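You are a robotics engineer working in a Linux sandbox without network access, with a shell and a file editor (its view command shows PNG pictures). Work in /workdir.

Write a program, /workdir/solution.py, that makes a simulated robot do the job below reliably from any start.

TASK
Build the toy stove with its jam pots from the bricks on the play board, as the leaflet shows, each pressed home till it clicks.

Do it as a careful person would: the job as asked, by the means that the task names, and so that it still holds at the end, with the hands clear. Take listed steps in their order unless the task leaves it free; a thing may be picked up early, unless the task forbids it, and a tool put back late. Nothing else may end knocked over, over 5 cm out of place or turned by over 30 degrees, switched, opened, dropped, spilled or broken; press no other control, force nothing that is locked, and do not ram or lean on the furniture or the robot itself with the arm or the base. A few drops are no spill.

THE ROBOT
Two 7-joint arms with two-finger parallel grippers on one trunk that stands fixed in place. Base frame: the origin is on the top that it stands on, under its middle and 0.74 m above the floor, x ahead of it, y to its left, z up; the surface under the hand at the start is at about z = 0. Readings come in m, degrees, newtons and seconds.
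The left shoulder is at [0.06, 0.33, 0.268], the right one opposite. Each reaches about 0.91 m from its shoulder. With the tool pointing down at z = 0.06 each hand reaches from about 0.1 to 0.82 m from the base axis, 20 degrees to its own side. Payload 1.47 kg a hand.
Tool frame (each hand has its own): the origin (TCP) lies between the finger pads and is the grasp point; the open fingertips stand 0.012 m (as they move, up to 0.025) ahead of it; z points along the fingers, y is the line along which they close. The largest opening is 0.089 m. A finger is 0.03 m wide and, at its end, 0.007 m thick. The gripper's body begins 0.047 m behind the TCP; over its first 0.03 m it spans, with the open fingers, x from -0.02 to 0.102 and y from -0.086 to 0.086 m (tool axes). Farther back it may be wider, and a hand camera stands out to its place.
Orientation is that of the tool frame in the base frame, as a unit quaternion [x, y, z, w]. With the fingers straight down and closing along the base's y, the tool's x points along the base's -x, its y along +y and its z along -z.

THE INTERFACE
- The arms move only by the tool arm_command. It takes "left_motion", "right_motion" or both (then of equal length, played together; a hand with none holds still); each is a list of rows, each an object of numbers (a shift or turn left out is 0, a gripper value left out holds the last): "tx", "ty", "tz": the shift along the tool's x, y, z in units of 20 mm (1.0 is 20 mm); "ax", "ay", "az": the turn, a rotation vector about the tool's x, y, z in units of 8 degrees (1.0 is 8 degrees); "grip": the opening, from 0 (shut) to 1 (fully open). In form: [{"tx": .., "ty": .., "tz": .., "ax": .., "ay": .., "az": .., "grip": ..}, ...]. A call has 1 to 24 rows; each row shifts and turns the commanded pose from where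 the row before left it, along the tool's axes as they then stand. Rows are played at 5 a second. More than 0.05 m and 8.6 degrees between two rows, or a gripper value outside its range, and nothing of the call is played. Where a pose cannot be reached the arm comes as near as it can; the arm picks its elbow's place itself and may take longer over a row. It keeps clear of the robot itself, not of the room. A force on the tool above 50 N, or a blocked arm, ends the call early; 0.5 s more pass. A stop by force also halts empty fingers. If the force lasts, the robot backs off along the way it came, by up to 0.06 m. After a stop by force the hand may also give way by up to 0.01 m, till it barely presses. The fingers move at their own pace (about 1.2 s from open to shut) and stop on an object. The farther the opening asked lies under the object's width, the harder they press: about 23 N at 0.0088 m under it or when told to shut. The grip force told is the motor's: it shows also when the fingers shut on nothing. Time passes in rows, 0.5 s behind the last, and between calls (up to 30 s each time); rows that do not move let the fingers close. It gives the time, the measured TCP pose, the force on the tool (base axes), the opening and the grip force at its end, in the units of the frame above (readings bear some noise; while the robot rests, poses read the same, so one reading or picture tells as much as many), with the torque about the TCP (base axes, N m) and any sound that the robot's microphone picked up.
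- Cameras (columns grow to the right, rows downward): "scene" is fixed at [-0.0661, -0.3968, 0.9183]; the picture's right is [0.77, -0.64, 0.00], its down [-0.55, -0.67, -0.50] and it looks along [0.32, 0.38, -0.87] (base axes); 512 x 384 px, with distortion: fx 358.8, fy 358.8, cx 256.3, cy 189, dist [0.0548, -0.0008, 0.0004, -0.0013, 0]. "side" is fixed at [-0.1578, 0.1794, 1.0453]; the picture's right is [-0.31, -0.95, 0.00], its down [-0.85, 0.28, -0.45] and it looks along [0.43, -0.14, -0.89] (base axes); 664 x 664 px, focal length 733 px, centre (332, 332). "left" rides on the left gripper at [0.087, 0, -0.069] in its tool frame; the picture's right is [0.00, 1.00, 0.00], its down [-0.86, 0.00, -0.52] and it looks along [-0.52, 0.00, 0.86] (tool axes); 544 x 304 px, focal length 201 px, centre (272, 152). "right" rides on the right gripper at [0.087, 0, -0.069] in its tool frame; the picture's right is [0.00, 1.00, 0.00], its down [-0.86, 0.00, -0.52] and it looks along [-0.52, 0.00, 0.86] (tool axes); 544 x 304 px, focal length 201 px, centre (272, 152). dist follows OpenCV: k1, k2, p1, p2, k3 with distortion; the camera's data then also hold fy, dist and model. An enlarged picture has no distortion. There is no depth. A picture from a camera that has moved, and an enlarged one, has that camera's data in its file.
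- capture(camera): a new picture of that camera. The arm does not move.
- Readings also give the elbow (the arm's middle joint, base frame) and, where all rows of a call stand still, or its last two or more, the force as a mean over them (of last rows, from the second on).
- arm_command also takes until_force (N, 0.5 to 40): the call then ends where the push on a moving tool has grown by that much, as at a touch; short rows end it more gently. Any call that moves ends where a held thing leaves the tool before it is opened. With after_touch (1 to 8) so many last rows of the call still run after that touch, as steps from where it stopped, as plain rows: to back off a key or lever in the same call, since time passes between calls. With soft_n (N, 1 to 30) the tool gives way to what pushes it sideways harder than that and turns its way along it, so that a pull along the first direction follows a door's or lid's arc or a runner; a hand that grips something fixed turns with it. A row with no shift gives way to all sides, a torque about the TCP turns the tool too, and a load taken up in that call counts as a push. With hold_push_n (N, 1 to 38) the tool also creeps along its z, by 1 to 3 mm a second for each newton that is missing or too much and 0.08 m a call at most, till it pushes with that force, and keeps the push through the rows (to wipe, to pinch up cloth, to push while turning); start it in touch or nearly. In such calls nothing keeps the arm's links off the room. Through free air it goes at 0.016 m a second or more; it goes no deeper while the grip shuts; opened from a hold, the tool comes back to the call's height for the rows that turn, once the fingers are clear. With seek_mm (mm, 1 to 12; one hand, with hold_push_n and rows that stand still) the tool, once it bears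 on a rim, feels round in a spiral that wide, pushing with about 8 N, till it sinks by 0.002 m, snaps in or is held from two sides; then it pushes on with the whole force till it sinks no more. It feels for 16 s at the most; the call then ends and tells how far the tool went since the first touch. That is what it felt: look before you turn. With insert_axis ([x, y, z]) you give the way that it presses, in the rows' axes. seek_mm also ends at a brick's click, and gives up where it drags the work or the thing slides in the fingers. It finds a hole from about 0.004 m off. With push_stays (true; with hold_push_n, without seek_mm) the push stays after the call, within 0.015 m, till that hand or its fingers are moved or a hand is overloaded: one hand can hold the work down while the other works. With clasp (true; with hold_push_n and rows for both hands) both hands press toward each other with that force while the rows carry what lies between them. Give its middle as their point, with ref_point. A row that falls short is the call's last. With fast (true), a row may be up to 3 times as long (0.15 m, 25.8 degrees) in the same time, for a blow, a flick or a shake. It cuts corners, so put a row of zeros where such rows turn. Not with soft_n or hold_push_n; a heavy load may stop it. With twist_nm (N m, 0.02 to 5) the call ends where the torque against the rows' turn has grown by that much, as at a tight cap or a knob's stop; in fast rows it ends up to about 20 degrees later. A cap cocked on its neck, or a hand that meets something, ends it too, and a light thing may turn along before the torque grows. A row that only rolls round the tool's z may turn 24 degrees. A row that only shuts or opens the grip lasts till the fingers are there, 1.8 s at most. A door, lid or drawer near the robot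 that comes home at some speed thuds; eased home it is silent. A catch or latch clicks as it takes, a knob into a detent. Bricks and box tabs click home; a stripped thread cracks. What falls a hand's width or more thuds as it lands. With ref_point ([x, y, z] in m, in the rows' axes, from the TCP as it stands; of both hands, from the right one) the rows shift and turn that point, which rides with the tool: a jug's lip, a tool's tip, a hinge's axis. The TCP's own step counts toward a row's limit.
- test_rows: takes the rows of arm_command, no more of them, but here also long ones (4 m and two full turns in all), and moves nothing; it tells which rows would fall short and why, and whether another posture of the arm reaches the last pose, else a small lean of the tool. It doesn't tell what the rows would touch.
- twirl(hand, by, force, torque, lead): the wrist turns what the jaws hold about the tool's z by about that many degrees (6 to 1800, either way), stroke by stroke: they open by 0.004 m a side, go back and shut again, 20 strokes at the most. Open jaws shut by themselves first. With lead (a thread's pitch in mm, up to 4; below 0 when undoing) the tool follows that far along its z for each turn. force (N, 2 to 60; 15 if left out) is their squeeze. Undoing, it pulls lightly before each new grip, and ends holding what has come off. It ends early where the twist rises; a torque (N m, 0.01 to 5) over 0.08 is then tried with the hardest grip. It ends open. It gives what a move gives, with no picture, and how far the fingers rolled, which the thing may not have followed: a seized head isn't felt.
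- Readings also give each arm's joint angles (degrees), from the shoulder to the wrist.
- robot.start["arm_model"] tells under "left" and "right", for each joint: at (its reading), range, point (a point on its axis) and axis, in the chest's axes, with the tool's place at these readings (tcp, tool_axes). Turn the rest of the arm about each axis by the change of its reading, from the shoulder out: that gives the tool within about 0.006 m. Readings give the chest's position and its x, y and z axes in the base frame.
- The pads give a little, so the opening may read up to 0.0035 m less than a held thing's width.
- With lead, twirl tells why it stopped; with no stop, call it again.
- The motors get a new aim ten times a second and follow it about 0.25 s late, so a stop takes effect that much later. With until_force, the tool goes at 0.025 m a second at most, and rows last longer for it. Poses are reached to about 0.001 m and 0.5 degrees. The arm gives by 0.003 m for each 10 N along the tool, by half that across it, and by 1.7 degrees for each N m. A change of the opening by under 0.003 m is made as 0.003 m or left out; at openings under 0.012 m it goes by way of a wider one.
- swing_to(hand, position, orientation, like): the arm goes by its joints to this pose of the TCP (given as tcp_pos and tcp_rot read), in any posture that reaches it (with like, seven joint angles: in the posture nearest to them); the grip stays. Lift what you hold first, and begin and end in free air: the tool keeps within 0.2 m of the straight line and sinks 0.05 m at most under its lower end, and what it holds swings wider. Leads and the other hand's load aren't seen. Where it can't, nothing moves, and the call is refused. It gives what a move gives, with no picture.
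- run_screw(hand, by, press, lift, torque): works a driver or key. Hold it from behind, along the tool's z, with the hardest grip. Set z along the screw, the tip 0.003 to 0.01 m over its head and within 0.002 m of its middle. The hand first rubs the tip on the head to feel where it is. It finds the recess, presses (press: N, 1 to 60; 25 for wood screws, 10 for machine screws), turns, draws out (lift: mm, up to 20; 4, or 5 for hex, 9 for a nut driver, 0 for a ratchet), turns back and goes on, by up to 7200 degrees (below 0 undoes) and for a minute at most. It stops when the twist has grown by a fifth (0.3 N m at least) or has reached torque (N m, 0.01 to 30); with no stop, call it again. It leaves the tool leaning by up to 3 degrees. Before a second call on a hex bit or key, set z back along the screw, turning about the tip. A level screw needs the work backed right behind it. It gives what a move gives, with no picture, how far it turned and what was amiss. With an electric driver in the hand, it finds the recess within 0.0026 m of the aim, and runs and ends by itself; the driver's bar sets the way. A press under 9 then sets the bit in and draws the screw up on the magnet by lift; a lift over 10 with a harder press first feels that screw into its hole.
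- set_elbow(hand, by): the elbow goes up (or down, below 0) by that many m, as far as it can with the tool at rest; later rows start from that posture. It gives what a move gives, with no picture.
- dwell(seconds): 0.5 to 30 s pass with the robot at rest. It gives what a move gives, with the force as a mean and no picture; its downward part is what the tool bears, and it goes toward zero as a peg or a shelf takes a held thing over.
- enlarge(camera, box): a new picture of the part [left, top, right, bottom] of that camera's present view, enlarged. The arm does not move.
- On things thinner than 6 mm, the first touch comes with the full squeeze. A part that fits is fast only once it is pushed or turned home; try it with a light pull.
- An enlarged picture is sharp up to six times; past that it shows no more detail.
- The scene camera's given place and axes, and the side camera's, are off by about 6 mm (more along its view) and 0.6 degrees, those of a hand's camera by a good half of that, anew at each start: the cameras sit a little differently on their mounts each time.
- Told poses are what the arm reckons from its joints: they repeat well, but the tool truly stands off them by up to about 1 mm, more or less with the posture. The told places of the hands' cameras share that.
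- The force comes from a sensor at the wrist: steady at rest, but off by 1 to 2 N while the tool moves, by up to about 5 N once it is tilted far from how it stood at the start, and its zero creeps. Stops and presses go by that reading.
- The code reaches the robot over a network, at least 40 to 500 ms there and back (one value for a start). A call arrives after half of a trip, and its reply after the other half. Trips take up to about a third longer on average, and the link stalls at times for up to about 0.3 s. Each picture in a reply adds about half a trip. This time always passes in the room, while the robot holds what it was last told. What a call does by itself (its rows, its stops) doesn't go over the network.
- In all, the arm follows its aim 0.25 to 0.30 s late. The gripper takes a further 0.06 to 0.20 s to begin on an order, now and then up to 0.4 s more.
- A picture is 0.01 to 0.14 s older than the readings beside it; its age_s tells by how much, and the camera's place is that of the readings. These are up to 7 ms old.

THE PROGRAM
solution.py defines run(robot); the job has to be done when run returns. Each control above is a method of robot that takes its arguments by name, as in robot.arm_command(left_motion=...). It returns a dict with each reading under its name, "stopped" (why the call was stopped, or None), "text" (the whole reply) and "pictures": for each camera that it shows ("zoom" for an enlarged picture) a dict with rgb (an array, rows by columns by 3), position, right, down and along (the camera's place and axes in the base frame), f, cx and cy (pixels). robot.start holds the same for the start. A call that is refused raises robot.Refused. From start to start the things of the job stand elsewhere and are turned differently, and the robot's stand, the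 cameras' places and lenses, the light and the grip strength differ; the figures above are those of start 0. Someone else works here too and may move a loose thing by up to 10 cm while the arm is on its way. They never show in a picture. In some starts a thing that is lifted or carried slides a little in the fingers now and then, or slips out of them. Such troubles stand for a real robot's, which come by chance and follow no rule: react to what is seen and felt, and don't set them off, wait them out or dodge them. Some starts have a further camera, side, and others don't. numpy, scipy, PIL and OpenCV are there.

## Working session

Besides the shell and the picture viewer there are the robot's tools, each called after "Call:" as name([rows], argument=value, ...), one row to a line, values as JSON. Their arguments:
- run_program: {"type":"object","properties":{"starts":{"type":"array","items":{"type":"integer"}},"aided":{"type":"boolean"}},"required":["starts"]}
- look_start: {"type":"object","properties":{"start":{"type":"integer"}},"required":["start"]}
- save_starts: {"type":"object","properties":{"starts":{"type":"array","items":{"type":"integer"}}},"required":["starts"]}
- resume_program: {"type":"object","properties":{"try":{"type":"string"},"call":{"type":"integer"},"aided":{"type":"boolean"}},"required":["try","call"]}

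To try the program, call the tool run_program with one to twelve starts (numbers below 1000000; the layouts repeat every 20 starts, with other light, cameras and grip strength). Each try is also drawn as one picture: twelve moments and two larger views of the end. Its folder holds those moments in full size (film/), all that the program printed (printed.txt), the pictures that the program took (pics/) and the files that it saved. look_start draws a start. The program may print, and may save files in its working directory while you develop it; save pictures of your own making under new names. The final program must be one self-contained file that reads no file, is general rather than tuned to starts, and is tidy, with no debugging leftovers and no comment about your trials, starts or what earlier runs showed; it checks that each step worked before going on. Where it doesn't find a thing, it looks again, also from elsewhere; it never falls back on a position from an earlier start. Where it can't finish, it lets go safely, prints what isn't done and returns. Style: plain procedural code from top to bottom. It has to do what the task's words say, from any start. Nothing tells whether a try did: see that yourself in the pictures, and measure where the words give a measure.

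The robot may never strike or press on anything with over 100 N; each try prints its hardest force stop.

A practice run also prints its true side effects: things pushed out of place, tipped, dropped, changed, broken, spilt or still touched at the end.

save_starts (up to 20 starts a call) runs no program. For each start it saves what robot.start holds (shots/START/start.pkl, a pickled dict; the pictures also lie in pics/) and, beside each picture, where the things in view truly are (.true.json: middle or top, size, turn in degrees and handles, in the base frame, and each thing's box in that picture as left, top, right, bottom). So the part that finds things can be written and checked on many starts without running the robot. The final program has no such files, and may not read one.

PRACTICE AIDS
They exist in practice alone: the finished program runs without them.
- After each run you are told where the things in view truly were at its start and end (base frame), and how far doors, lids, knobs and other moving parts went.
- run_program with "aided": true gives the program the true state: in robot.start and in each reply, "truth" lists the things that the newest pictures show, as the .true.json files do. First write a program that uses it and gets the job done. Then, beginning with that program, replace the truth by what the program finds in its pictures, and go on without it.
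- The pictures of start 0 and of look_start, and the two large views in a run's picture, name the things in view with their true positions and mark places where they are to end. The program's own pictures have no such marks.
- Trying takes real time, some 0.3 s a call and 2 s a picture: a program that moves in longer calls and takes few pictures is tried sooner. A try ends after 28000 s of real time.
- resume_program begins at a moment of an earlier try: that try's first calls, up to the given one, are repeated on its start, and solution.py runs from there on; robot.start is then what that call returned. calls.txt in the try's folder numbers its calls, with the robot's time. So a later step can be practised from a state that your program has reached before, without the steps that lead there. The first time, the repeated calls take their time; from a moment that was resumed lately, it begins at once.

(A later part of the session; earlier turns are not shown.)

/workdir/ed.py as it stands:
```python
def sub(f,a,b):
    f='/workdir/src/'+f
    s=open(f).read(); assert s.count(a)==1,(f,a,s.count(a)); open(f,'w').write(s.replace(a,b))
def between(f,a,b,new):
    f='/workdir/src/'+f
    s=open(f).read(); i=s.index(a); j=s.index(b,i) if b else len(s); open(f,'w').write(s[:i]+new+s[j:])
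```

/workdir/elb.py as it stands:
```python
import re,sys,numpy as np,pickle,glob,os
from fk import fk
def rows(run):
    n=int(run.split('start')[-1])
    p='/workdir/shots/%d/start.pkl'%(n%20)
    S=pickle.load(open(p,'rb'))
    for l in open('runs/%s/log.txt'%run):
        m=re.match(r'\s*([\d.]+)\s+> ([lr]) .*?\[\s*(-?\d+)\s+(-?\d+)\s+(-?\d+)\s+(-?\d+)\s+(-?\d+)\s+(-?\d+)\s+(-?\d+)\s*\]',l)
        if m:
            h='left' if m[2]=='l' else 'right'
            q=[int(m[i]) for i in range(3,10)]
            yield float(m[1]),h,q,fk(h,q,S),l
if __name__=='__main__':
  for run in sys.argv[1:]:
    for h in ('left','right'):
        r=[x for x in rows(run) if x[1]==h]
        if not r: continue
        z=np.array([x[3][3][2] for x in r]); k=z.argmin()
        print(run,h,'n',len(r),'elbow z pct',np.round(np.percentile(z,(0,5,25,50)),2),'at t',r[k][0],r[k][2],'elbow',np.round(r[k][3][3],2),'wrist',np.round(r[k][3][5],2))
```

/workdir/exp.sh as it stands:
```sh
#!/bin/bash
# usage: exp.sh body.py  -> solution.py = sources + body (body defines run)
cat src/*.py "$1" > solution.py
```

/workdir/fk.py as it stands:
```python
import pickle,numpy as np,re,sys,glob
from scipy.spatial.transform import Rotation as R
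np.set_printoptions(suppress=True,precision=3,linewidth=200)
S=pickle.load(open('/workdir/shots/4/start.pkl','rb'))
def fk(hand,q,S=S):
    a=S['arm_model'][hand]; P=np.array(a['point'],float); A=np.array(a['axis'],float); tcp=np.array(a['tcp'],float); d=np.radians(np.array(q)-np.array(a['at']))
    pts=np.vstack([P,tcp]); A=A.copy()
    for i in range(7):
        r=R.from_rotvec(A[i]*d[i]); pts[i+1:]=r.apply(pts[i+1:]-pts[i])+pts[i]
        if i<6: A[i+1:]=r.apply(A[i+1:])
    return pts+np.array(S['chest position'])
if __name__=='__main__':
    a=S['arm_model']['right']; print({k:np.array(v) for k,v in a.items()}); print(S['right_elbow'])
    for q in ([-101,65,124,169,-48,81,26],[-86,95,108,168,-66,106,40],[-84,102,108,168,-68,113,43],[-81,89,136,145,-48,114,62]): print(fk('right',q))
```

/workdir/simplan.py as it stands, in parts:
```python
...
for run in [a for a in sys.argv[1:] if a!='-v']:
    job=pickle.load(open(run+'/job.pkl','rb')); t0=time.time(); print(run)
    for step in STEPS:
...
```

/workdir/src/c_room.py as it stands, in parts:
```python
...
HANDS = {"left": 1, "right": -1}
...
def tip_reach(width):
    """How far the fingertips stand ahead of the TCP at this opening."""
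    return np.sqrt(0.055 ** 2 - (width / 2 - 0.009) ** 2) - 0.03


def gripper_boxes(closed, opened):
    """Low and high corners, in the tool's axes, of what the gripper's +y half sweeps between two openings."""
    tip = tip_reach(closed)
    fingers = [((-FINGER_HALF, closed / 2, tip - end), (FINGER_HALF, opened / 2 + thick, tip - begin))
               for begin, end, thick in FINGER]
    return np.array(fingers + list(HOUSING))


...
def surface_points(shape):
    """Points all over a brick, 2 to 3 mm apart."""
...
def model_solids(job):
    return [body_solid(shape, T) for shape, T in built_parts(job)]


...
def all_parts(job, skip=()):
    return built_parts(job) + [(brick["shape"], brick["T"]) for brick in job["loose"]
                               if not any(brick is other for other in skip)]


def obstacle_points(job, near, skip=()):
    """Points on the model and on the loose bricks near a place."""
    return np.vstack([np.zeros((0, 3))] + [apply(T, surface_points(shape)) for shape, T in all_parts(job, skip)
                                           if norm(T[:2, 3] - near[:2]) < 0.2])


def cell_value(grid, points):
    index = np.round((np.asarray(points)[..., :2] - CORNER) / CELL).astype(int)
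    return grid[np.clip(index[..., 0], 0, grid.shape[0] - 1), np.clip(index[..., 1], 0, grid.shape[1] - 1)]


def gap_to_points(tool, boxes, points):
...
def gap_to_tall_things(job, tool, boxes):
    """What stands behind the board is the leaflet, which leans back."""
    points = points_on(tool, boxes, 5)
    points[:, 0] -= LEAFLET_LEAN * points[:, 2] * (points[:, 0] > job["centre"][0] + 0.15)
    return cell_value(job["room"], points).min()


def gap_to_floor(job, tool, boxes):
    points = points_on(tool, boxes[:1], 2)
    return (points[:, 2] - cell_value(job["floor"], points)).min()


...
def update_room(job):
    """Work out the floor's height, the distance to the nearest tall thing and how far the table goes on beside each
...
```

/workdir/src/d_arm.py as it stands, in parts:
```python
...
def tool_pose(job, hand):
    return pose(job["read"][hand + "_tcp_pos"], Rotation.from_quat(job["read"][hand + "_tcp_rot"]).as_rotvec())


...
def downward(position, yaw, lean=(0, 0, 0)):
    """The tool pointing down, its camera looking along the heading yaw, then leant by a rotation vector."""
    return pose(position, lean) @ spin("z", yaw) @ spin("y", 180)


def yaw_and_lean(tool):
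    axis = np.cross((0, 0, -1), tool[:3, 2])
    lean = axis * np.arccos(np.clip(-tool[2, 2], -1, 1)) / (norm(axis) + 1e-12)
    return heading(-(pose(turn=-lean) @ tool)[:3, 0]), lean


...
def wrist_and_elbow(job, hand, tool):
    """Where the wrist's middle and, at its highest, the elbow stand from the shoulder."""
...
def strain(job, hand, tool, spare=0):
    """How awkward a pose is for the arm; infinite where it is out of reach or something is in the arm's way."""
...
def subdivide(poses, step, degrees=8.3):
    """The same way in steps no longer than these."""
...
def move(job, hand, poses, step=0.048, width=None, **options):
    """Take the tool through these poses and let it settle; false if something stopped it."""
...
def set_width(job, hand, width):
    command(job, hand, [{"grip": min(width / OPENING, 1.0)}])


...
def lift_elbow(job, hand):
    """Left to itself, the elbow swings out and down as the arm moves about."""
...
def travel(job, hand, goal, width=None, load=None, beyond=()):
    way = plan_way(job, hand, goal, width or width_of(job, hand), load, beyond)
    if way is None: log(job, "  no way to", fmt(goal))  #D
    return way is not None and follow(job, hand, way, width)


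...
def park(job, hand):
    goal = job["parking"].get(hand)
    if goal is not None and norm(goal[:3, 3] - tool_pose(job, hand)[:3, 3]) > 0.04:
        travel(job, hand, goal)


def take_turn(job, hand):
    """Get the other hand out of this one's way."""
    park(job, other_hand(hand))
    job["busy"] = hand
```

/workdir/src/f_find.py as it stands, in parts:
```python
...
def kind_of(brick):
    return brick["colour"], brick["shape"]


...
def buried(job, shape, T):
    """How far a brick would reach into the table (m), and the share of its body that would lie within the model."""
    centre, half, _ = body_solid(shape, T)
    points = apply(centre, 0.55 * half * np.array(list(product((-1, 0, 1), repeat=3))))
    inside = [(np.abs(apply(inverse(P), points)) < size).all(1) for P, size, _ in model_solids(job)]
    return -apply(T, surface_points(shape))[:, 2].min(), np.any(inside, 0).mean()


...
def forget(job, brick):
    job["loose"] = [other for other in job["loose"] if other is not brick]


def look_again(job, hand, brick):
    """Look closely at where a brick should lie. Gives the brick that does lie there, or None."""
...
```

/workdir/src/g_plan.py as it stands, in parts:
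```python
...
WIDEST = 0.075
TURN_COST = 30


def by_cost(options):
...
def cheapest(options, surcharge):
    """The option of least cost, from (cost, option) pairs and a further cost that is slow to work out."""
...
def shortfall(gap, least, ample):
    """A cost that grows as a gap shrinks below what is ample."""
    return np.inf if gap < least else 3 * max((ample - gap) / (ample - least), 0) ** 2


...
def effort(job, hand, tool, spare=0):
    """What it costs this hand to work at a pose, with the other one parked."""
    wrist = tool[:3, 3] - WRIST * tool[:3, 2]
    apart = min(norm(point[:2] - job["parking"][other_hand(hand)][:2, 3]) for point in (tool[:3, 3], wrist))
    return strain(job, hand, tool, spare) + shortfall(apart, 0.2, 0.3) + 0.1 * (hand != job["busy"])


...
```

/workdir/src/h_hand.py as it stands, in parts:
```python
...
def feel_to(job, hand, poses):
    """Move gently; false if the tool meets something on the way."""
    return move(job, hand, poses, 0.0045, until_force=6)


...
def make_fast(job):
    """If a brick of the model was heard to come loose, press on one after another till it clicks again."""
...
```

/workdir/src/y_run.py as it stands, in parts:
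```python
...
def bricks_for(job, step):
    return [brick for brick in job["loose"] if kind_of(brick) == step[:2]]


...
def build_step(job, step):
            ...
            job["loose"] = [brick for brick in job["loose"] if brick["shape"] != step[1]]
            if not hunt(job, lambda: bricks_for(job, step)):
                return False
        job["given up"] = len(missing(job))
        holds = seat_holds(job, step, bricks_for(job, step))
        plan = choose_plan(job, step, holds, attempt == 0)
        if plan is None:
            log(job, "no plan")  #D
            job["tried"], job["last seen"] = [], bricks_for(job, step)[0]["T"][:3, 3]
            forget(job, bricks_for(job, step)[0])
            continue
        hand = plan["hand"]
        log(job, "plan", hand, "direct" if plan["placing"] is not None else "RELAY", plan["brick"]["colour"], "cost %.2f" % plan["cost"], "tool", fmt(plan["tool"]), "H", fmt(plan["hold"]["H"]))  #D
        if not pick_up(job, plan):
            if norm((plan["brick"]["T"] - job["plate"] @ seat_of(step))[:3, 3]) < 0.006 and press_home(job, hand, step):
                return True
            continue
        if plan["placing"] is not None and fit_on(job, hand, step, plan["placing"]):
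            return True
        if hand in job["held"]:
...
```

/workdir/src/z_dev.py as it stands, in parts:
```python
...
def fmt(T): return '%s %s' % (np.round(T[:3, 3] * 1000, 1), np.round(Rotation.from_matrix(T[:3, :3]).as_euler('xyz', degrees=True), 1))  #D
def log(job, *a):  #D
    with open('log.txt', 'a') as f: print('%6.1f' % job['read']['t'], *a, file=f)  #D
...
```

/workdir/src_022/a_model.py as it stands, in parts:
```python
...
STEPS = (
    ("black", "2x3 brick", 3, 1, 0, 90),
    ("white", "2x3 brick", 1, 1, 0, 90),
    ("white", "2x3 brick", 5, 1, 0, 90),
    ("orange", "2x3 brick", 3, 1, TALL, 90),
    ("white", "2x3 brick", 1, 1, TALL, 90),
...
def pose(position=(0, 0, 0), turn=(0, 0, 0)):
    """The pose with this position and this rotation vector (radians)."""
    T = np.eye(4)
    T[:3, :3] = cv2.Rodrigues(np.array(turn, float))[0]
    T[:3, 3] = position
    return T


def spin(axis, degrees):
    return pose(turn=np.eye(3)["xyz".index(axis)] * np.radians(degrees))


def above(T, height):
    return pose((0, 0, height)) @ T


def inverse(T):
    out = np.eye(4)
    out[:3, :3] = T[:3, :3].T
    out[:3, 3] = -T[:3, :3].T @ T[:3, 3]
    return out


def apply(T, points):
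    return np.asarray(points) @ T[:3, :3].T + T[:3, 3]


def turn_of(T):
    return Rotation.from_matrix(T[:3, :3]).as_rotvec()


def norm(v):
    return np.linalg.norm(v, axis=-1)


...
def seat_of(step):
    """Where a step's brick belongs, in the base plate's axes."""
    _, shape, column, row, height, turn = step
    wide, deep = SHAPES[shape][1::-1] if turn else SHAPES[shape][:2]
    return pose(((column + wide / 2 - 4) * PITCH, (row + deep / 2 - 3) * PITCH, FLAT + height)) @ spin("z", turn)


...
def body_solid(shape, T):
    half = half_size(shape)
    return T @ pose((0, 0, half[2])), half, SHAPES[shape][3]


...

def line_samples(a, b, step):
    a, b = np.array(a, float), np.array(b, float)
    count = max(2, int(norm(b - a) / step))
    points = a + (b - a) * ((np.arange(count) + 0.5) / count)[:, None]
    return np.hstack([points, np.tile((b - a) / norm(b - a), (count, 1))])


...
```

```bash
cd /workdir && python3 - <<'E'
import re
s=open('simplan.py').read()
s=s.replace("t0=time.time(); print(run)","t0=time.time(); job.setdefault('shoulder height',0.268); update_room(job); print(run,job['side room'])")
open('simplan.py','w').write(s)
E
python3 - <<'E'
from dev import *
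from elb import rows
from fk import fk
job={'shoulder':{'left':np.array([0.06,0.33]),'right':np.array([0.06,-0.33])},'shoulder height':0.268}
for run in ('022_start22','023_start23','024_start24'):
    out=[]
    for t,h,q,P,l in rows(run):
        z=(P[7]-P[6]); 
        # tool axis from joint 7 axis
        z=z/np.linalg.norm(z); T=np.eye(4); T[:3,2]=z; T[:3,3]=P[7]
        w,e=wrist_and_elbow(job,h,T)
        out.append((np.degrees(np.arccos(-z[2])),norm(w)-norm(P[4]-P[1]),norm(e+P[1]-P[3]),q[3],norm(w)))
    o=np.array(out)
    for a,b in ((0,5),(5,15),(15,30),(30,90)):
        m=(o[:,0]>=a)&(o[:,0]<b)
        if m.any(): print(run,a,b,m.sum(),'span err',np.round(np.percentile(o[m,1],(0,50,100)),3),'elbow off',np.round(np.percentile(o[m,2],(10,50,90,100)),3))
E
(python3 simplan.py runs/011_start{3,6,7,8,9,11,12,13} > /tmp/s1.txt 2>&1 &  python3 simplan.py runs/011_start{14,15,16,19} runs/016_start2{0,1} runs/022_start2{2,4} > /tmp/s2.txt 2>&1; wait; cat /tmp/s1.txt /tmp/s2.txt | cut -c1-200)
```

```text
022_start22 0 5 349 span err [-0.013 -0.     0.   ] elbow off [0.002 0.014 0.061 0.168]
022_start22 5 15 68 span err [-0.004 -0.002  0.001] elbow off [0.011 0.025 0.063 0.107]
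022_start22 15 30 32 span err [-0.012 -0.004  0.   ] elbow off [0.004 0.012 0.056 0.079]
022_start22 30 90 4 span err [-0.01  -0.008 -0.003] elbow off [0.005 0.008 0.016 0.018]
023_start23 0 5 319 span err [-0.017 -0.003  0.   ] elbow off [0.004 0.058 0.134 0.193]
023_start23 5 15 31 span err [-0.003 -0.001  0.001] elbow off [0.007 0.045 0.06  0.063]
023_start23 15 30 26 span err [-0.011 -0.001  0.004] elbow off [0.004 0.057 0.121 0.149]
023_start23 30 90 10 span err [-0.013 -0.01  -0.008] elbow off [0.04  0.173 0.188 0.207]
024_start24 0 5 290 span err [-0.032 -0.008  0.   ] elbow off [0.01  0.113 0.235 0.404]
024_start24 5 15 51 span err [-0.041 -0.009 -0.001] elbow off [0.004 0.138 0.386 0.426]
024_start24 15 30 57 span err [-0.037 -0.006  0.001] elbow off [0.006 0.111 0.359 0.422]
024_start24 30 90 18 span err [-0.019  0.     0.016] elbow off [0.05  0.105 0.331 0.342]
runs/011_start3 {'left': np.float64(0.5021), 'right': np.float64(0.5699000000000001)}
   ('black', '2x3 brick') RELAY l c4.3 at [0.21 0.37] lean 24 roll 163 r 0.25 -> [366. 252.   6.] rv [-0.  0. 60.] c0.4 0.7s 0.2s
   ('white', '1x6 brick') RELAY l c5.9 at [0.13 0.05] lean 12 roll 303 r 0.25 -> [398. 252.   6.] rv [   0.   -0. -120.] c0.4 0.4s 0.2s
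   ('red', 'round plate') r c8.4 at [ 0.28 -0.18] lean 9 roll 216 r 0.27 | holds 70 place [-4.6 -8.1 28.3] yaw 60 0.8s
   ('blue', 'round brick') RELAY l c6.2 at [0.08 0.43] lean 35 roll 180 r 0.25 -> [398. 220.   6.] rv [ 0. -0. -0.] c0.3 1.8s 0.3s
   time 11.8
runs/011_start6 {'left': np.float64(0.506), 'right': np.float64(0.5700000000000001)}
   ('black', '2x3 brick') RELAY l c4.3 at [0.08 0.48] lean 24 roll 177 r 0.25 -> [398. 156.   6.] rv [ 0. -0. 60.] c0.1 0.5s 0.1s
   ('white', '2x3 brick') r c6.6 at [0.21 0.3 ] lean 0 roll 186 r 0.65 | holds 16 place [-0.  -7.5 31.4] yaw -90 0.2s
   ('purple', 'round brick') r c6.8 at [ 0.27 -0.23] lean 10 roll 204 r 0.27 | holds 29 place [ -3.1 -11.4  35. ] yaw 75 0.7s
   time 8.4
runs/011_start7 {'left': np.float64(0.6460000000000001), 'right': np.float64(0.518)}
   ('white', '2x3 brick') RELAY l c2.0 at [0.36 0.39] lean 0 roll 69 r 0.31 -> [398. 252.   6.] rv [ 0.  0. 60.] c0.1 1.6s 0.2s
   ('orange', '2x3 brick') RELAY l c4.8 at [0.51 0.35] lean 6 roll 30 r 0.44 -> [398. 252.   6.] rv [  0.   0. 120.] c0.1 0.7s 0.2s
   ('white', '2x3 brick') RELAY l c2.4 at [0.24 0.49] lean 0 roll 164 r 0.24 -> [398. 252.   6.] rv [  0.   0. -30.] c0.1 0.9s 0.2s
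   ('white', '1x6 brick') RELAY r c4.3 at [0.11 0.15] lean 24 roll 76 r 0.45 -> [398. 188.   6.] rv [  0.   0. 120.] c0.8 0.3s 0.1s
   ('red', 'round plate') RELAY r c9.2 at [0.08 0.05] lean 24 roll 136 r 0.44 -> [398. 252.   6.] rv [  0.  -0. -90.] c0.7 0.5s 0.1s
   ('yellow', '1x2 brick') l c7.0 at [0.18 0.49] lean 5 roll 165 r 0.22 | holds 20 place [ 0.  11.8 31.5] yaw -90 0.2s
   ('black', 'round plate') RELAY r c5.9 at [ 0.11 -0.05] lean 12 roll 70 r 0.26 -> [398. 220.   6.] rv [-0. -0.  0.] c0.8 0.9s 0.2s
   time 13.8
runs/011_start8 {'left': np.float64(0.3541), 'right': np.float64(0.45790000000000003)}
   ('purple', 'round brick') RELAY r c4.6 at [ 0.25 -0.38] lean 24 roll 232 r 0.25 -> [398.  -4.   6.] rv [  0.  -0. -90.] c0.2 1.5s 0.2s
   ('blue', 'round brick') RELAY l c6.0 at [0.01 0.22] lean 24 roll 169 r 0.21 -> [398.  28.   6.] rv [   0.    0. -120.] c0.2 1.6s 0.2s
   ('yellow', '1x2 brick') RELAY r c36.2 at [0.5  0.12] lean 0 roll 288 r 0.63 -> [366.     5.6   13.75] rv [90.  0.  0.] c30.2 1.0s 0.4s
   ('yellow', '1x2 brick') RELAY r c6.7 at [ 0.37 -0.02] lean 35 roll 61 r 0.35 -> [366.    -4.     7.56] rv [  0.   0. 180.] c1.0 0.4s 0.3s
   ('black', 'round plate') RELAY r c7.4 at [ 0.1 -0.2] lean 24 roll 183 r 0.23 -> [398.  -4.   6.] rv [   0.   -0. -120.] c0.2 0.7s 0.2s
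   time 14.8
runs/011_start9 {'left': np.float64(0.306), 'right': np.float64(0.506)}
   ('white', '2x3 brick') r c6.8 at [0.13 0.15] lean 0 roll 167 r 0.49 | holds 16 place [-0.  -5.  31.4] yaw -90 0.2s
   ('grey', '3x3 plate') RELAY r c9.5 at [ 0.07 -0.15] lean 24 roll 130 r 0.22 -> [398. -36.   6.] rv [ -0.  -0. -60.] c0.2 0.3s 0.1s
   ('black', 'round plate') RELAY r c7.8 at [ 0.33 -0.44] lean 24 roll 241 r 0.33 -> [398. -68.   6.] rv [   0.   -0. -150.] c0.1 0.9s 0.2s
   time 9.8
runs/011_start11 {'left': np.float64(0.554), 'right': np.float64(0.542)}
   ('black', '2x3 brick') RELAY l c2.1 at [0.22 0.61] lean 0 roll 131 r 0.33 -> [334. 188.   6.] rv [   0.    0. -120.] c0.1 0.6s 0.2s
   ('white', '2x3 brick') r c6.9 at [0.24 0.35] lean 0 roll 94 r 0.70 | holds 16 place [ 0.   2.5 31.4] yaw -90 0.2s
   ('white', '2x3 brick') RELAY l c4.7 at [0.45 0.41] lean 13 roll 162 r 0.34 -> [334. 188.   6.] rv [ 0. -0. 60.] c0.1 0.6s 0.2s
   ('grey', '3x3 plate') r c8.2 at [0.08 0.13] lean 10 roll 281 r 0.47 | holds 16 place [ 4.1  0.  26.9] yaw -0 0.2s
   ('yellow', '1x2 brick') RELAY l c4.5 at [0.18 0.41] lean 24 roll 169 r 0.24 -> [334. 220.   6.] rv [  0.  -0. -30.] c0.0 0.6s 0.2s
   time 10.5
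runs/011_start12 {'left': np.float64(0.40210000000000007), 'right': np.float64(0.5699000000000001)}
   ('black', '2x3 brick') RELAY r c5.4 at [0.5  0.18] lean 3 roll 309 r 0.67 -> [398.  28.   6.] rv [   0.    0. -150.] c0.3 0.8s 0.2s
   ('orange', '2x3 brick') RELAY r c4.2 at [ 0.36 -0.32] lean 12 roll 245 r 0.32 -> [398.  28.   6.] rv [-0.  0. 30.] c0.3 0.7s 0.2s
   ('white', '1x6 brick') RELAY r c5.1 at [ 0.2  -0.26] lean 17 roll 166 r 0.23 -> [398.  28.   6.] rv [  0.   0. 120.] c0.3 0.3s 0.1s
   ('black', 'round plate') RELAY r c5.6 at [ 0.08 -0.14] lean 12 roll 143 r 0.23 -> [398.  60.   6.] rv [  0.  -0. -90.] c0.3 0.7s 0.2s
   time 10.6
runs/011_start13 {'left': np.float64(0.6061000000000001), 'right': np.float64(0.5099)}
   ('black', '2x3 brick') RELAY l c5.2 at [0.13 0.44] lean 24 roll 196 r 0.22 -> [398. 188.   6.] rv [ 0. -0. 60.] c0.3 0.5s 0.1s
   ('white', '2x3 brick') RELAY l c2.1 at [0.13 0.64] lean 0 roll 125 r 0.32 -> [398. 188.   6.] rv [   0.    0. -120.] c0.4 1.5s 0.2s
   ('white', '2x3 brick') RELAY l c2.2 at [0.15 0.56] lean 0 roll 76 r 0.25 -> [398. 188.   6.] rv [  0.   0. -30.] c0.4 0.8s 0.1s
   ('white', '2x3 brick') RELAY l c6.9 at [0.5  0.44] lean 33 roll 186 r 0.32 -> [398. 188.   6.] rv [0. 0. 0.] c0.3 0.6s 0.3s
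   time 11.8
runs/011_start14 {'left': np.float64(0.4539999999999999), 'right': np.float64(0.5700000000000001)}
   ('grey', '3x3 plate') NO PLAN 16 ['[258.79 -74.3    0.  ] rv [ 0.    0.   35.43]']
   ('purple', 'round brick') r c6.7 at [ 0.08 -0.12] lean 10 roll 156 r 0.25 | holds 29 place [ -3.1 -11.4  35. ] yaw 75 0.7s
   ('blue', 'round brick') RELAY l c4.4 at [-0.    0.47] lean 24 roll 179 r 0.26 -> [334.  60.   6.] rv [ 0. -0. -0.] c0.2 1.9s 0.2s
   ('yellow', '1x2 brick') RELAY l c4.9 at [0.08 0.46] lean 24 roll 196 r 0.23 -> [334.  60.   6.] rv [ 0. -0. 60.] c0.2 0.6s 0.2s
   ('red', 'small round brick') r c6.7 at [0.19 0.24] lean 0 roll 72 r 0.59 | holds 28 place [ 3.8 -6.5 35.4] yaw 120 2.4s
   time 11.0
runs/011_start15 {'left': np.float64(0.5019), 'right': np.float64(0.5701)}
   ('black', '2x3 brick') RELAY l c5.5 at [0.04 0.43] lean 35 roll 176 r 0.25 -> [430.  60.   6.] rv [ 0. -0. 90.] c0.5 0.6s 0.3s
   ('white', '2x3 brick') RELAY r c4.4 at [0.5  0.17] lean 3 roll 294 r 0.68 -> [366.  60.   6.] rv [   0.    0. -150.] c0.6 0.7s 0.1s
   ('purple', 'round brick') RELAY l c6.0 at [0.1  0.02] lean 24 roll 278 r 0.28 -> [398. 220.   6.] rv [   0.   -0. -150.] c0.3 1.6s 0.2s
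   time 11.8
runs/011_start16 {'left': np.float64(0.4060000000000001), 'right': np.float64(0.40599999999999997)}
   ('red', 'round plate') RELAY r c9.5 at [ 0.07 -0.22] lean 24 roll 188 r 0.21 -> [398.  28.   6.] rv [  0.  -0. -90.] c0.3 0.8s 0.2s
   ('blue', 'round brick') RELAY l c4.8 at [0.63 0.31] lean 24 roll 250 r 0.60 -> [398.  28.   6.] rv [ 0. -0. -0.] c0.2 2.2s 0.2s
   time 11.9
runs/011_start19 {'left': np.float64(0.25389999999999996), 'right': np.float64(0.5581)}
   ('white', '2x3 brick') RELAY l c5.0 at [0.51 0.15] lean 25 roll 288 r 0.50 -> [398. -68.   6.] rv [ 0. -0. 60.] c0.3 0.8s 0.2s
   ('grey', '3x3 plate') RELAY l c6.4 at [ 0.49 -0.2 ] lean 9 roll 70 r 0.71 -> [398. -68.   6.] rv [   0.    0. -120.] c0.4 0.3s 0.2s
   ('grey', '3x3 plate') RELAY r c7.8 at [ 0.22 -0.3 ] lean 12 roll 183 r 0.22 -> [ 398. -100.    6.] rv [ -0.  -0. -60.] c0.1 0.2s 0.2s
   ('red', 'round plate') r c6.8 at [ 0.3  -0.47] lean 10 roll 255 r 0.29 | holds 70 place [-4.6 -8.1 28.3] yaw 60 0.5s
   ('blue', 'round brick') RELAY l c4.2 at [0.23 0.35] lean 12 roll 171 r 0.23 -> [398. -68.   6.] rv [-0. -0. 90.] c0.4 1.9s 0.2s
   ('yellow', '1x2 brick') RELAY l c7.2 at [0.59 0.18] lean 24 roll 258 r 0.57 -> [366. -68.   6.] rv [ -0.   0. 150.] c0.3 0.9s 0.2s
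   ('black', 'round plate') RELAY r c6.7 at [ 0.18 -0.46] lean 12 roll 208 r 0.21 -> [ 398. -100.    6.] rv [ -0.  -0. -30.] c0.1 0.7s 0.2s
   time 14.5
runs/016_start20 {'left': np.float64(0.4059000000000001), 'right': np.float64(0.40609999999999996)}
   ('white', '2x3 brick') RELAY l c5.3 at [0.13 0.44] lean 35 roll 169 r 0.26 -> [462.  92.   6.] rv [ -0.   0. 180.] c0.3 0.5s 0.3s
   ('red', 'round plate') RELAY r c8.5 at [ 0.1  -0.22] lean 24 roll 159 r 0.21 -> [398.  60.   6.] rv [ -0.  -0. -30.] c0.2 0.6s 0.2s
   ('blue', 'round brick') RELAY l c4.3 at [0.1  0.17] lean 24 roll 204 r 0.25 -> [398.  60.   6.] rv [ -0.  -0. 150.] c0.0 1.7s 0.2s
   ('red', 'small round brick') RELAY l c4.4 at [0.17 0.23] lean 24 roll 188 r 0.25 -> [398.  60.   6.] rv [ -0.  -0. 120.] c0.0 3.3s 0.2s
   time 15.5
runs/016_start21 {'left': np.float64(0.4019000000000001), 'right': np.float64(0.5701)}
   ('white', '2x3 brick') RELAY l c3.5 at [0.21 0.43] lean 14 roll 145 r 0.24 -> [398.  -4.   6.] rv [ -0.   0. 150.] c0.5 0.5s 0.2s
   ('grey', '3x3 plate') r c8.2 at [ 0.33 -0.33] lean 10 roll 256 r 0.28 | holds 16 place [-4.1  0.  26.9] yaw -0 0.2s
   ('red', 'round plate') r c11.5 at [ 0.26 -0.33] lean 10 roll 221 r 0.23 | holds 70 place [ 4.6 -8.1 28.3] yaw 120 0.6s
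   ('black', 'round plate') RELAY r c6.0 at [ 0.12 -0.16] lean 12 roll 160 r 0.22 -> [366. -36.   6.] rv [ -0.  -0. -30.] c0.4 0.8s 0.2s
   time 9.8
runs/022_start22 {'left': np.float64(0.4060000000000001), 'right': np.float64(0.5700000000000001)}
   ('black', '2x3 brick') RELAY l c5.3 at [0.2  0.24] lean 22 roll 197 r 0.26 -> [302. 188.   6.] rv [ -0.   0. -30.] c0.6 0.5s 0.3s
   ('white', '2x3 brick') RELAY r c4.5 at [0.51 0.23] lean 8 roll 280 r 0.74 -> [398. -36.   6.] rv [  0.   0. 150.] c0.5 0.6s 0.2s
   ('red', 'round plate') r c7.0 at [ 0.32 -0.29] lean 6 roll 221 r 0.28 | holds 70 place [-4.6 -8.1 28.3] yaw 60 0.5s
   ('blue', 'round brick') RELAY l c4.4 at [0.2  0.43] lean 24 roll 168 r 0.26 -> [430. 124.   6.] rv [ -0.  -0. 150.] c0.3 1.6s 0.2s
   ('black', 'round plate') RELAY r c5.3 at [ 0.22 -0.22] lean 12 roll 200 r 0.24 -> [366. -36.   6.] rv [  0.  -0. -90.] c0.4 0.7s 0.2s
   time 11.8
runs/022_start24 {'left': np.float64(0.4060000000000001), 'right': np.float64(0.5700000000000001)}
   ('black', '2x3 brick') RELAY l c5.3 at [0.1  0.44] lean 24 roll 186 r 0.22 -> [270. 188.   6.] rv [ -0.   0. -30.] c0.7 0.5s 0.2s
   ('white', '2x3 brick') r c6.9 at [0.5  0.24] lean 11 roll 260 r 0.75 | holds 16 place [ 0.   7.5 31.4] yaw -90 0.2s
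   ('white', '2x3 brick') RELAY l c5.5 at [0.2  0.31] lean 27 roll 189 r 0.24 -> [270. 188.   6.] rv [  0.  -0. -30.] c0.7 0.5s 0.3s
   time 9.2
```

```bash
cd /workdir && cat > /tmp/p2.py <<'E'
from ed import *
sub('a_model.py','''def line_samples(a, b, step):''','''def in_boxes(points, solids):
    """Which points lie within the box round any of these solids."""
    return np.any([(np.abs(apply(inverse(T), points)) < half).all(1) for T, half, _ in solids], 0)


def line_samples(a, b, step):''')
sub('f_find.py','''    inside = [(np.abs(apply(inverse(P), points)) < size).all(1) for P, size, _ in model_solids(job)]
    return -apply(T, surface_points(shape))[:, 2].min(), np.any(inside, 0).mean()''','''    return -apply(T, surface_points(shape))[:, 2].min(), in_boxes(points, model_solids(job)).mean()''')
s=open('src/g_plan.py').read()
s+='''

def shove_plan(job, brick):
    """The best way to shove a brick that can't be taken to a freer place with the shut fingertips."""
    own, boxes, options = apply(brick["T"], surface_points(brick["shape"])), gripper_boxes(0, 0), []
    middle, obstacles = own.mean(0), obstacle_points(job, brick["T"][:3, 3], [brick])
    solids = [(T, half - 0.002, False) for T, half, _ in (body_solid(*part) for part in all_parts(job, [brick]))]
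    for way in range(0, 360, 30):
        axes = pose(middle, turn_of(job["plate"])) @ spin("z", way)
        ahead = SHOVE * axes[:3, 0]
        if any(in_boxes(own + share * ahead, solids).any() for share in (0.3, 0.6, 1)):
            continue
        free = min(norm(obstacles - middle - ahead).min(initial=0.05), cell_value(job["room"], middle + ahead))
        for hand, yaw, pitch, aside, height in product(HANDS, range(0, 360, 30), (0, -15, 15), (0, -0.008, 0.008, -0.016, 0.016),
                                                       np.linspace(own[:, 2].min() + 0.002, own[:, 2].max() - 0.004, 4)):
            tool = axes @ downward((0, aside, height - middle[2]), yaw) @ spin("y", pitch) @ pose((0, 0, -tip_reach(0)))
            cost = abs(pitch) / 15 + 80 * (abs(aside) + height - free) + 4
            options.append((cost, {"hand": hand, "tool": tool, "ahead": ahead}))

    def surcharge(plan):
        tool, ahead = plan["tool"], plan["ahead"]
        if gap_to_points(above(tool, 0.002), boxes[:1], own) > 0 or strain(job, plan["hand"], tool) == np.inf:
            return np.inf
        begin = next(begin for begin in (pose(-ahead * share) @ tool for share in np.arange(0, 5, 0.1))
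                     if gap_to_points(begin, boxes, own) > 0.003)
        plan["way"], cost = [above(begin, 0.04), begin, pose(ahead) @ begin], 0
        for tool in subdivide(plan["way"], 0.008)[::-1]:
            if gap_to_floor(job, tool, boxes) < 0.001 or gap_to_points(tool, boxes, obstacles) < 0.0015:
                return np.inf
            cost = max(cost, effort(job, plan["hand"], tool) + shortfall(gap_to_tall_things(job, tool, boxes), 0.003, 0.02))
        return cost

    return cheapest(options, surcharge)
'''
s=s.replace('TURN_COST = 30\n','TURN_COST = 30\nSHOVE = 0.035\n')
open('src/g_plan.py','w').write(s)
s=open('src/h_hand.py').read()
s+='''

def shove(job, brick):
    """Shove a brick that can't be taken. Where that can't be done either, it is looked for anew."""
    plan = shove_plan(job, brick)
    log(job, "SHOVE", kind_of(brick), plan and (plan["hand"], np.round(plan["ahead"], 3), fmt(plan["way"][1]), plan["cost"]))  #D
    if plan is not None:
        hand, way = plan["hand"], plan["way"]
        take_turn(job, hand)
        if travel(job, hand, way[0], 0.03, beyond=way[1:]):
            seen = look_again(job, hand, brick)
            if seen is None or norm((seen["T"] - brick["T"])[:3, 3]) > 0.003:
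                return
            set_width(job, hand, 0)
            feel_to(job, hand, way[1:])
            move(job, hand, [above(tool_pose(job, hand), 0.06)])
            set_width(job, hand, 0.06)
            forget(job, seen)
            look_again(job, hand, dict(seen, T=pose(0.8 * plan["ahead"]) @ seen["T"]))
    job["last seen"] = brick["T"][:3, 3]
    forget(job, brick)
'''
open('src/h_hand.py','w').write(s)
sub('y_run.py','''            job["tried"], job["last seen"] = [], bricks_for(job, step)[0]["T"][:3, 3]
            forget(job, bricks_for(job, step)[0])
            continue
''','''            job["tried"], seat = [], job["plate"] @ seat_of(step)
            shove(job, min(bricks_for(job, step) if holds else job["loose"], key=lambda brick: norm((brick["T"] - seat)[:3, 3])))
            continue
''')
E
python3 /tmp/p2.py && ./build.sh && W=200 ./lg.sh 024_start24 1060 1210 | grep -v picture | head -50; grep -n "" runs/024_start24/calls.txt | awk '$2>1060 && $2<1110' | head -40; ls runs/024_start24/views | tail -3
```

```text
2208 solution.py
1060.0 > r 2 [ 152.4 -119.5 58.3] yaw -73.2 lean 10.0 F [-0.2, -0.3, -0.7] w 31.5 21 head pan, tilt: [6.8, 61.5] hardest press of base, trunk or arm so far: 56 N stops so far: 1
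1065.1 > r 22 [222. 120.1 171.5] yaw 151.0 lean 14.9 F [0.7, 0.4, -0.1] w 31.5 20 head pan, tilt: [6.8, 61.5] hardest press of base, trunk or arm so far: 56 N stops so far: 1
1065.1 DROP at [221.9 119.1 171.6] [174.4 14. -29.7]
1066.4 > r 1 [222.2 119.2 171.4] yaw 151.0 lean 14.9 F [0.7, 0.3, -0.1] w 51.5 0 head pan, tilt: [6.8, 61.5] heard: thud hardest press of base, trunk or arm so far: 56 N stops so far: 1
1067.6 > r 3 [222.2 119.2 171.4] yaw 151.0 lean 14.9 F [0.6, 0.3, -0.1] w 51.5 0 head pan, tilt: [6.8, 61.5] hardest press of base, trunk or arm so far: 56 N stops so far: 1
1069.2 > r 1 [222.2 119.2 171.4] yaw 151.0 lean 14.9 F [0.7, 0.2, -0.1] w 0.0 16 head pan, tilt: [6.8, 61.5] hardest press of base, trunk or arm so far: 56 N stops so far: 1
1070.2 > r 2 [222.2 119.2 171.4] yaw 151.0 lean 14.9 F [0.6, 0.3, -0.1] w 0.0 16 head pan, tilt: [6.8, 61.5] hardest press of base, trunk or arm so far: 56 N stops so far: 1
1070.2 LOST
1071.2 > r 2 [222.2 119.2 171.4] yaw 151.0 lean 14.9 F [0.7, 0.3, -0.2] w 0.0 15 head pan, tilt: [6.8, 61.5] hardest press of base, trunk or arm so far: 56 N stops so far: 1
1077.3 > r 24 [202.1 68. 239.4] yaw -29.9 lean 2.0 F [0.2, 0.0, -0.3] w 88.5 0 head pan, tilt: [6.8, 61.5] hardest press of base, trunk or arm so far: 56 N stops so far: 1
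1078.9 > r 5 [199.4 60.2 250.5] yaw -0.0 lean 0.6 F [0.3, 0.0, -0.4] w 88.5 0 head pan, tilt: [6.8, 61.5] hardest press of base, trunk or arm so far: 56 N stops so far: 1
1078.9 identify [209. 56. 14.] | round plate m-0.66 q0.35 h0.94 o0.05 t84 | round plate m-0.78 q0.16 h0.85 o0.07 t21 | round plate m-0.79 q0.14 h0.84 o0.05 t7
1078.9 on model [222. 111. 13.] s 0.511 | round plate m0.62 q0.82 h0.00 o0.02 [234.4 108. 13. ] [ 21.3 15.8 -143.3]
1078.9 found red round plate [234.4 108. 13. ] [ 21.3 15.8 -143.3] raw z 10.5 m 0.62 [ 1.31 1.36 -0.66 -1.58]
1078.9 no plan
1090.8 > r 2 [200.4 59.2 250. ] yaw -0.1 lean 0.2 F [0.2, 0.1, -0.5] w 88.5 0 head pan, tilt: [6.8, 61.5] hardest press of base, trunk or arm so far: 56 N stops so far: 1
1090.8 identify [205. 62. 14.] | round plate m-0.65 q0.19 h0.77 o0.03 t26 | round plate m-0.72 q0.22 h0.85 o0.10 t89 | round plate m-0.73 q0.14 h0.78 o0.04 t6
1090.8 on model [221. 110. 13.] s 0.509 | round plate m0.61 q0.80 h0.00 o0.01 [234. 107.6 12.9] [ 16.3 -20.3 -59.3]
1090.8 found red round plate [234. 107.6 12.9] [ 16.3 -20.3 -59.3] raw z 11.7 m 0.61 [ 1.31 1.36 -0.66 -1.58]
1090.8 no plan
1102.4 > r 2 [199.4 58.9 250.1] yaw -0.1 lean 0.3 F [0.2, 0.0, -0.5] w 88.5 0 head pan, tilt: [6.8, 61.5] hardest press of base, trunk or arm so far: 56 N stops so far: 1
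1102.4 on model [222. 110. 13.] s 0.520 | round plate m0.59 q0.83 h0.00 o0.02 [234.3 107.6 13.1] [ 17.6 -20.4 -59.7]
1102.4 found red round plate [234.3 107.6 13.1] [ 17.6 -20.4 -59.7] raw z 11.0 m 0.59 [ 1.3 1.36 -0.66 -1.58]
1102.4 no plan
1110.7 > r 2 [200.6 59.3 250.1] yaw 0.3 lean 0.5 F [0.2, -0.1, -0.5] w 88.5 0 head pan, tilt: [6.8, 61.5] hardest press of base, trunk or arm so far: 56 N stops so far: 1
1110.7 on model [221. 109. 13.] s 0.522 | round plate m0.52 q0.79 h0.00 o0.02 [234.4 107.8 13. ] [ 17.4 -20. -59.4]
1110.7 found red round plate [234.4 107.8 13. ] [ 17.4 -20. -59.4] raw z 10.7 m 0.52 [ 1.29 1.35 -0.65 -1.57]
1110.7 no plan
1119.1 > r 2 [199.4 59.4 250. ] yaw -0.2 lean 0.3 F [0.3, -0.1, -0.5] w 88.5 0 head pan, tilt: [6.8, 61.5] hardest press of base, trunk or arm so far: 56 N stops so far: 1
1119.1 identify [208. 56. 14.] | round plate m-0.67 q0.34 h0.74 o0.57 t97 | round plate m-0.73 q0.12 h0.73 o0.09 t3 | round plate m-0.73 q0.17 h0.78 o0.04 t28
1119.1 identify [214. 106. 14.] | round plate m0.63 q0.84 h0.00 o0.03 t27 | small round brick m0.49 q0.56 h0.00 o0.06 t19 | 1x2 brick m0.06 q0.33 h0.12 o0.15 t6
1119.1 found red round plate [234.5 107.9 13.1] [-21.6 -16. 36.6] raw z 10.6 m 0.63 [ 1.27 1.34 -0.64 -1.74]
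1119.1 no plan
1127.8 > r 2 [200.3 59.3 250.1] yaw -0.2 lean 0.2 F [0.2, -0.1, -0.5] w 88.5 0 head pan, tilt: [6.8, 61.5] hardest press of base, trunk or arm so far: 56 N stops so far: 1
1127.8 on model [222. 109. 13.] s 0.490 | round plate m0.65 q0.82 h0.00 o0.02 [234. 107.9 12.7] [ 20.2 15.2 -143.6]
1127.8 found red round plate [234. 107.9 12.7] [ 20.2 15.2 -143.6] raw z 11.2 m 0.65 [ 1.33 1.38 -0.66 -1.61]
1127.8 no plan
1136.2 > r 2 [200.2 59.4 250.1] yaw 0.5 lean 0.2 F [0.2, -0.1, -0.7] w 88.5 0 head pan, tilt: [6.8, 61.5] hardest press of base, trunk or arm so far: 56 N stops so far: 1
1136.2 on model [221. 110. 13.] s 0.532 | round plate m0.63 q0.80 h0.00 o0.02 [234.2 107.8 12.9] [ 21.4 15.4 -143.4]
1136.2 found red round plate [234.2 107.8 12.9] [ 21.4 15.4 -143.4] raw z 11.1 m 0.63 [ 1.29 1.34 -0.65 -1.58]
1136.2 no plan
1143.5 > r 2 [199.5 59.4 249.9] yaw -0.2 lean 0.4 F [0.3, 0.0, -0.5] w 88.5 0 head pan, tilt: [6.8, 61.5] hardest press of base, trunk or arm so far: 56 N stops so far: 1
1143.5 identify [208. 66. 14.] | round plate m-0.67 q0.32 h0.87 o0.24 t94 | round plate m-0.85 q0.18 h0.87 o0.08 t15 | round plate m-0.86 q0.14 h0.87 o0.05 t5
1143.5 identify [214. 106. 14.] | round plate m0.74 q0.82 h0.00 o0.03 t27 | round plate m0.46 q0.83 h0.00 o0.02 t27 | 1x2 brick m0.09 q0.51 h0.00 o0.91 t91
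1143.5 found red round plate [234.7 107.7 13.2] [ 21.9 16.3 -143.4] raw z 11.9 m 0.74 [ 1.28 1.33 -0.64 -1.76]
1143.5 no plan
1160.4 > r 2 [200.2 59.4 249.9] yaw 0.3 lean 0.2 F [0.3, 0.0, -0.5] w 88.5 0 head pan, tilt: [6.8, 61.5] hardest press of base, trunk or arm so far: 56 N stops so far: 1
1160.4 on model [221. 109. 13.] s 0.530 | round plate m0.62 q0.82 h0.00 o0.01 [234.3 107.8 13.1] [ 17.6 -20.5 -59.5]
1160.4 found red round plate [234.3 107.8 13.1] [ 17.6 -20.5 -59.5] raw z 10.9 m 0.62 [ 1.28 1.33 -0.65 -1.57]
1160.4 no plan
641:641 1060.1 s test_rows
642:642 1065.1 s arm_command
643:643 1066.4 s arm_command
644:644 1067.6 s arm_command
645:645 1069.2 s arm_command
646:646 1070.2 s arm_command
647:647 1071.2 s arm_command
648:648 1071.9 s test_rows
649:649 1077.3 s arm_command
650:650 1078.9 s arm_command
651:651 1079.0 s capture
652:652 1079.3 s enlarge
653:653 1082.9 s enlarge
654:654 1089.7 s test_rows
655:655 1090.8 s arm_command
656:656 1090.8 s capture
657:657 1091.1 s enlarge
658:658 1094.8 s enlarge
659:659 1101.4 s test_rows
660:660 1102.4 s arm_command
661:661 1102.5 s capture
662:662 1102.8 s enlarge
663:663 1109.7 s test_rows
178.pkl
179.pkl
180.pkl
```

```bash
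cd /workdir && cat > t5.py <<'E'
from dev import *
job=pickle.load(open('runs/024_start24/job12.pkl','rb')); job['shoulder height']=0.268; update_room(job)
job['loose']=[b for b in job['loose'] if kind_of(b)!=('red','round plate')]
T=np.eye(4); T[:3,:3]=Rotation.from_euler('xyz',[21.3,15.8,-143.3],degrees=True).as_matrix(); T[:3,3]=[0.2344,0.108,0.013]
b={'colour':'red','shape':'round plate','T':T}; job['loose'].append(b)
print(fmt(job['plate']))
t=time.time(); p=shove_plan(job,b); print(time.time()-t)
if p: print(p['hand'],p['ahead'],p['cost'],[fmt(x) for x in p['way']], yaw_and_lean(p['tool']))
E
python3 t5.py
```

```text
[279.92  73.28   6.  ] rv [  0.     0.   -88.52]
18.719192266464233
left [-0.01827508  0.02984998  0.        ] 5.445337049657633 ['[229.53  82.46  83.97] rv [180.     0.     1.48]', '[229.53  82.46  43.97] rv [180.     0.     1.48]', '[211.25 112.31  43.97] rv [180.     0.     1.48]'] (np.float64(-178.52375338520145), array([-0.,  0.,  0.]))
```

```bash
cd /workdir && cat > /tmp/p3.py <<'E'
from ed import *
s=open('src/g_plan.py').read()
s=s[:s.index('def shove_plan')]+'''def shove_plan(job, brick):
    """The best way to shove a brick that can't be taken to a freer place with the shut fingertips."""
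    own, boxes, options = apply(brick["T"], surface_points(brick["shape"])), gripper_boxes(0, 0), []
    middle, obstacles = own.mean(0), obstacle_points(job, brick["T"][:3, 3], [brick])
    solids = [(T, half - 0.002, False) for T, half, _ in (body_solid(*part) for part in all_parts(job, [brick]))]
    heights = np.linspace(own[:, 2].min() + 0.002, own[:, 2].max() - 0.004, 4) - middle[2]
    tools = [(abs(pitch) / 15 + 80 * (abs(aside) + height),
              downward((0, aside, height), yaw) @ spin("y", pitch) @ pose((0, 0, -tip_reach(0))))
             for yaw, pitch, aside, height in product(range(0, 360, 30), (0, -15, 15), np.arange(-2, 3) * 0.008, heights)]
    for way in range(0, 360, 30):
        axes = pose(middle, turn_of(job["plate"])) @ spin("z", way)
        ahead = SHOVE * axes[:3, 0]
        if not any(in_boxes(own + share * ahead, solids).any() for share in (0.3, 0.6, 1)):
            free = min(norm(obstacles - middle - ahead).min(initial=0.05), cell_value(job["room"], middle + ahead))
            options += [(cost - 80 * free, {"tool": axes @ tool, "ahead": ahead}) for cost, tool in tools]

    def blocked(tool):
        return gap_to_floor(job, tool, boxes) < 0.001 or gap_to_points(tool, boxes, obstacles[::2]) < 0.002

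    def surcharge(plan):
        tool, ahead = plan["tool"], plan["ahead"]
        if gap_to_points(above(tool, 0.002), boxes[:1], own) > 0 or blocked(tool):
            return np.inf
        while gap_to_points(tool, boxes, own) < 0.003:
            tool = pose(-0.1 * ahead) @ tool
        plan["way"] = way = [above(tool, 0.04), tool, pose(ahead) @ tool]
        if any(blocked(tool) for tool in subdivide(way, 0.008)[::-1]):
            return np.inf
        cost, plan["hand"] = min((max(effort(job, hand, tool) for tool in way), hand) for hand in HANDS)
        return cost + shortfall(min(gap_to_tall_things(job, tool, boxes) for tool in way), 0.003, 0.02)

    return cheapest(options, surcharge)
'''
open('src/g_plan.py','w').write(s)
E
python3 /tmp/p3.py && python3 t5.py
cat > e4.py <<'E'

def _run(robot):
    global DEV_DROPS
    job = pickle.load(open("/workdir/runs/024_start24/job12.pkl", "rb")); job.update(robot=robot, read=robot.start, busy="right")
    job["shoulder height"] = 0.268; update_room(job)
    job["loose"] = [b for b in job["loose"] if kind_of(b) != ("red", "round plate")]
    job["last seen"] = np.array([0.222, 0.119, 0.17])
    DEV_DROPS = [13, 14, 14, 15, 16, 16]
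    for hand in HANDS: lift_elbow(job, hand)
    for step in STEPS[11:]:
        log(job, "STEP", len(job["model"]), step)
        pickle.dump({k: v for k, v in job.items() if k != "robot"}, open("job%02d.pkl" % len(job["model"]), "wb"))
        if not build_step(job, step):
            print("FAILED", step); break
        job["model"].append((step[1], seat_of(step)))
        make_fast(job)
    for hand in HANDS:
        park(job, hand)
E
./exp.sh e4.py
```

```text
[279.92  73.28   6.  ] rv [  0.     0.   -88.52]
1.8429384231567383
left [-0.01827508  0.02984998  0.        ] 0.03139023734221413 ['[229.53  82.46  83.97] rv [180.     0.     1.48]', '[229.53  82.46  43.97] rv [180.     0.     1.48]', '[211.25 112.31  43.97] rv [180.     0.     1.48]'] (np.float64(-178.52375338520145), array([-0.,  0.,  0.]))
```

Call:
resume_program(try="024_start24", call=650)

```text
start 24: the program ran to its end; ended at 1813 s after 289 calls; force stops 0; side effects: none; picture: runs/027_start24/film.png
truly, at the start (base frame, m): green base plate middle [0.278, 0.059, 0.011], turned -88.0 degrees; black two-by-three brick middle [0.102, 0.436, 0.012], turned 171.0 degrees; white two-by-three brick middle [0.184, 0.307, 0.015], turned 10.0 degrees; white two-by-three brick middle [0.24, 0.254, 0.018], turned -166.0 degrees; orange two-by-three brick middle [0.424, 0.074, 0.018], turned -112.0 degrees; white two-by-three brick middle [0.284, 0.407, 0.016], turned 179.0 degrees; white two-by-three brick middle [0.505, 0.231, 0.017], turned -141.0 degrees; dark grey three-by-three building plate middle [0.411, -0.036, 0.011], turned -122.0 degrees; dark grey three-by-three building plate middle [0.143, -0.021, 0.005], turned 180.0 degrees; white one-by-six brick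 middle [0.298, -0.183, 0.018], turned -176.0 degrees; purple round brick middle [0.21, -0.263, 0.018], turned -32.0 degrees; blue round brick middle [0.399, 0.198, 0.018], turned 166.0 degrees; red round plate middle [0.152, -0.121, 0.005], turned -43.0 degrees; blue round brick middle [0.593, 0.362, 0.012], turned -151.0 degrees; yellow one-by-two brick middle [0.35, 0.219, 0.018], turned 169.0 degrees; black round plate middle [0.35, -0.293, 0.008], turned -63.0 degrees
truly, at the end (base frame, m): green base plate middle [0.28, 0.073, 0.011], turned -89.0 degrees; black two-by-three brick middle [0.272, 0.073, 0.024], turned 1.0 degrees; white two-by-three brick middle [0.273, 0.041, 0.043], turned 1.0 degrees; white two-by-three brick middle [0.273, 0.041, 0.024], turned -179.0 degrees; orange two-by-three brick middle [0.272, 0.073, 0.043], turned -179.0 degrees; white two-by-three brick middle [0.271, 0.105, 0.024], turned 1.0 degrees; white two-by-three brick middle [0.271, 0.105, 0.043], turned -179.0 degrees; dark grey three-by-three building plate middle [0.273, 0.049, 0.056], turned 1.0 degrees; dark grey three-by-three building plate middle [0.271, 0.097, 0.056], turned -89.0 degrees; white one-by-six brick middle [0.288, 0.074, 0.069], turned -89.0 degrees; purple round brick middle [0.263, 0.105, 0.069], turned 91.0 degrees; blue round brick middle [0.265, 0.041, 0.069], turned -89.0 degrees; red round plate middle [0.263, 0.105, 0.082], turned 91.0 degrees; blue round brick middle [0.045, -0.045, 0.016], turned 167.0 degrees; yellow one-by-two brick middle [0.35, 0.219, 0.018], turned 169.0 degrees; black round plate middle [0.351, -0.293, 0.008], turned -64.0 degrees
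FAILED ('blue', 'round brick', 5, 1, 0.064, 0)
```

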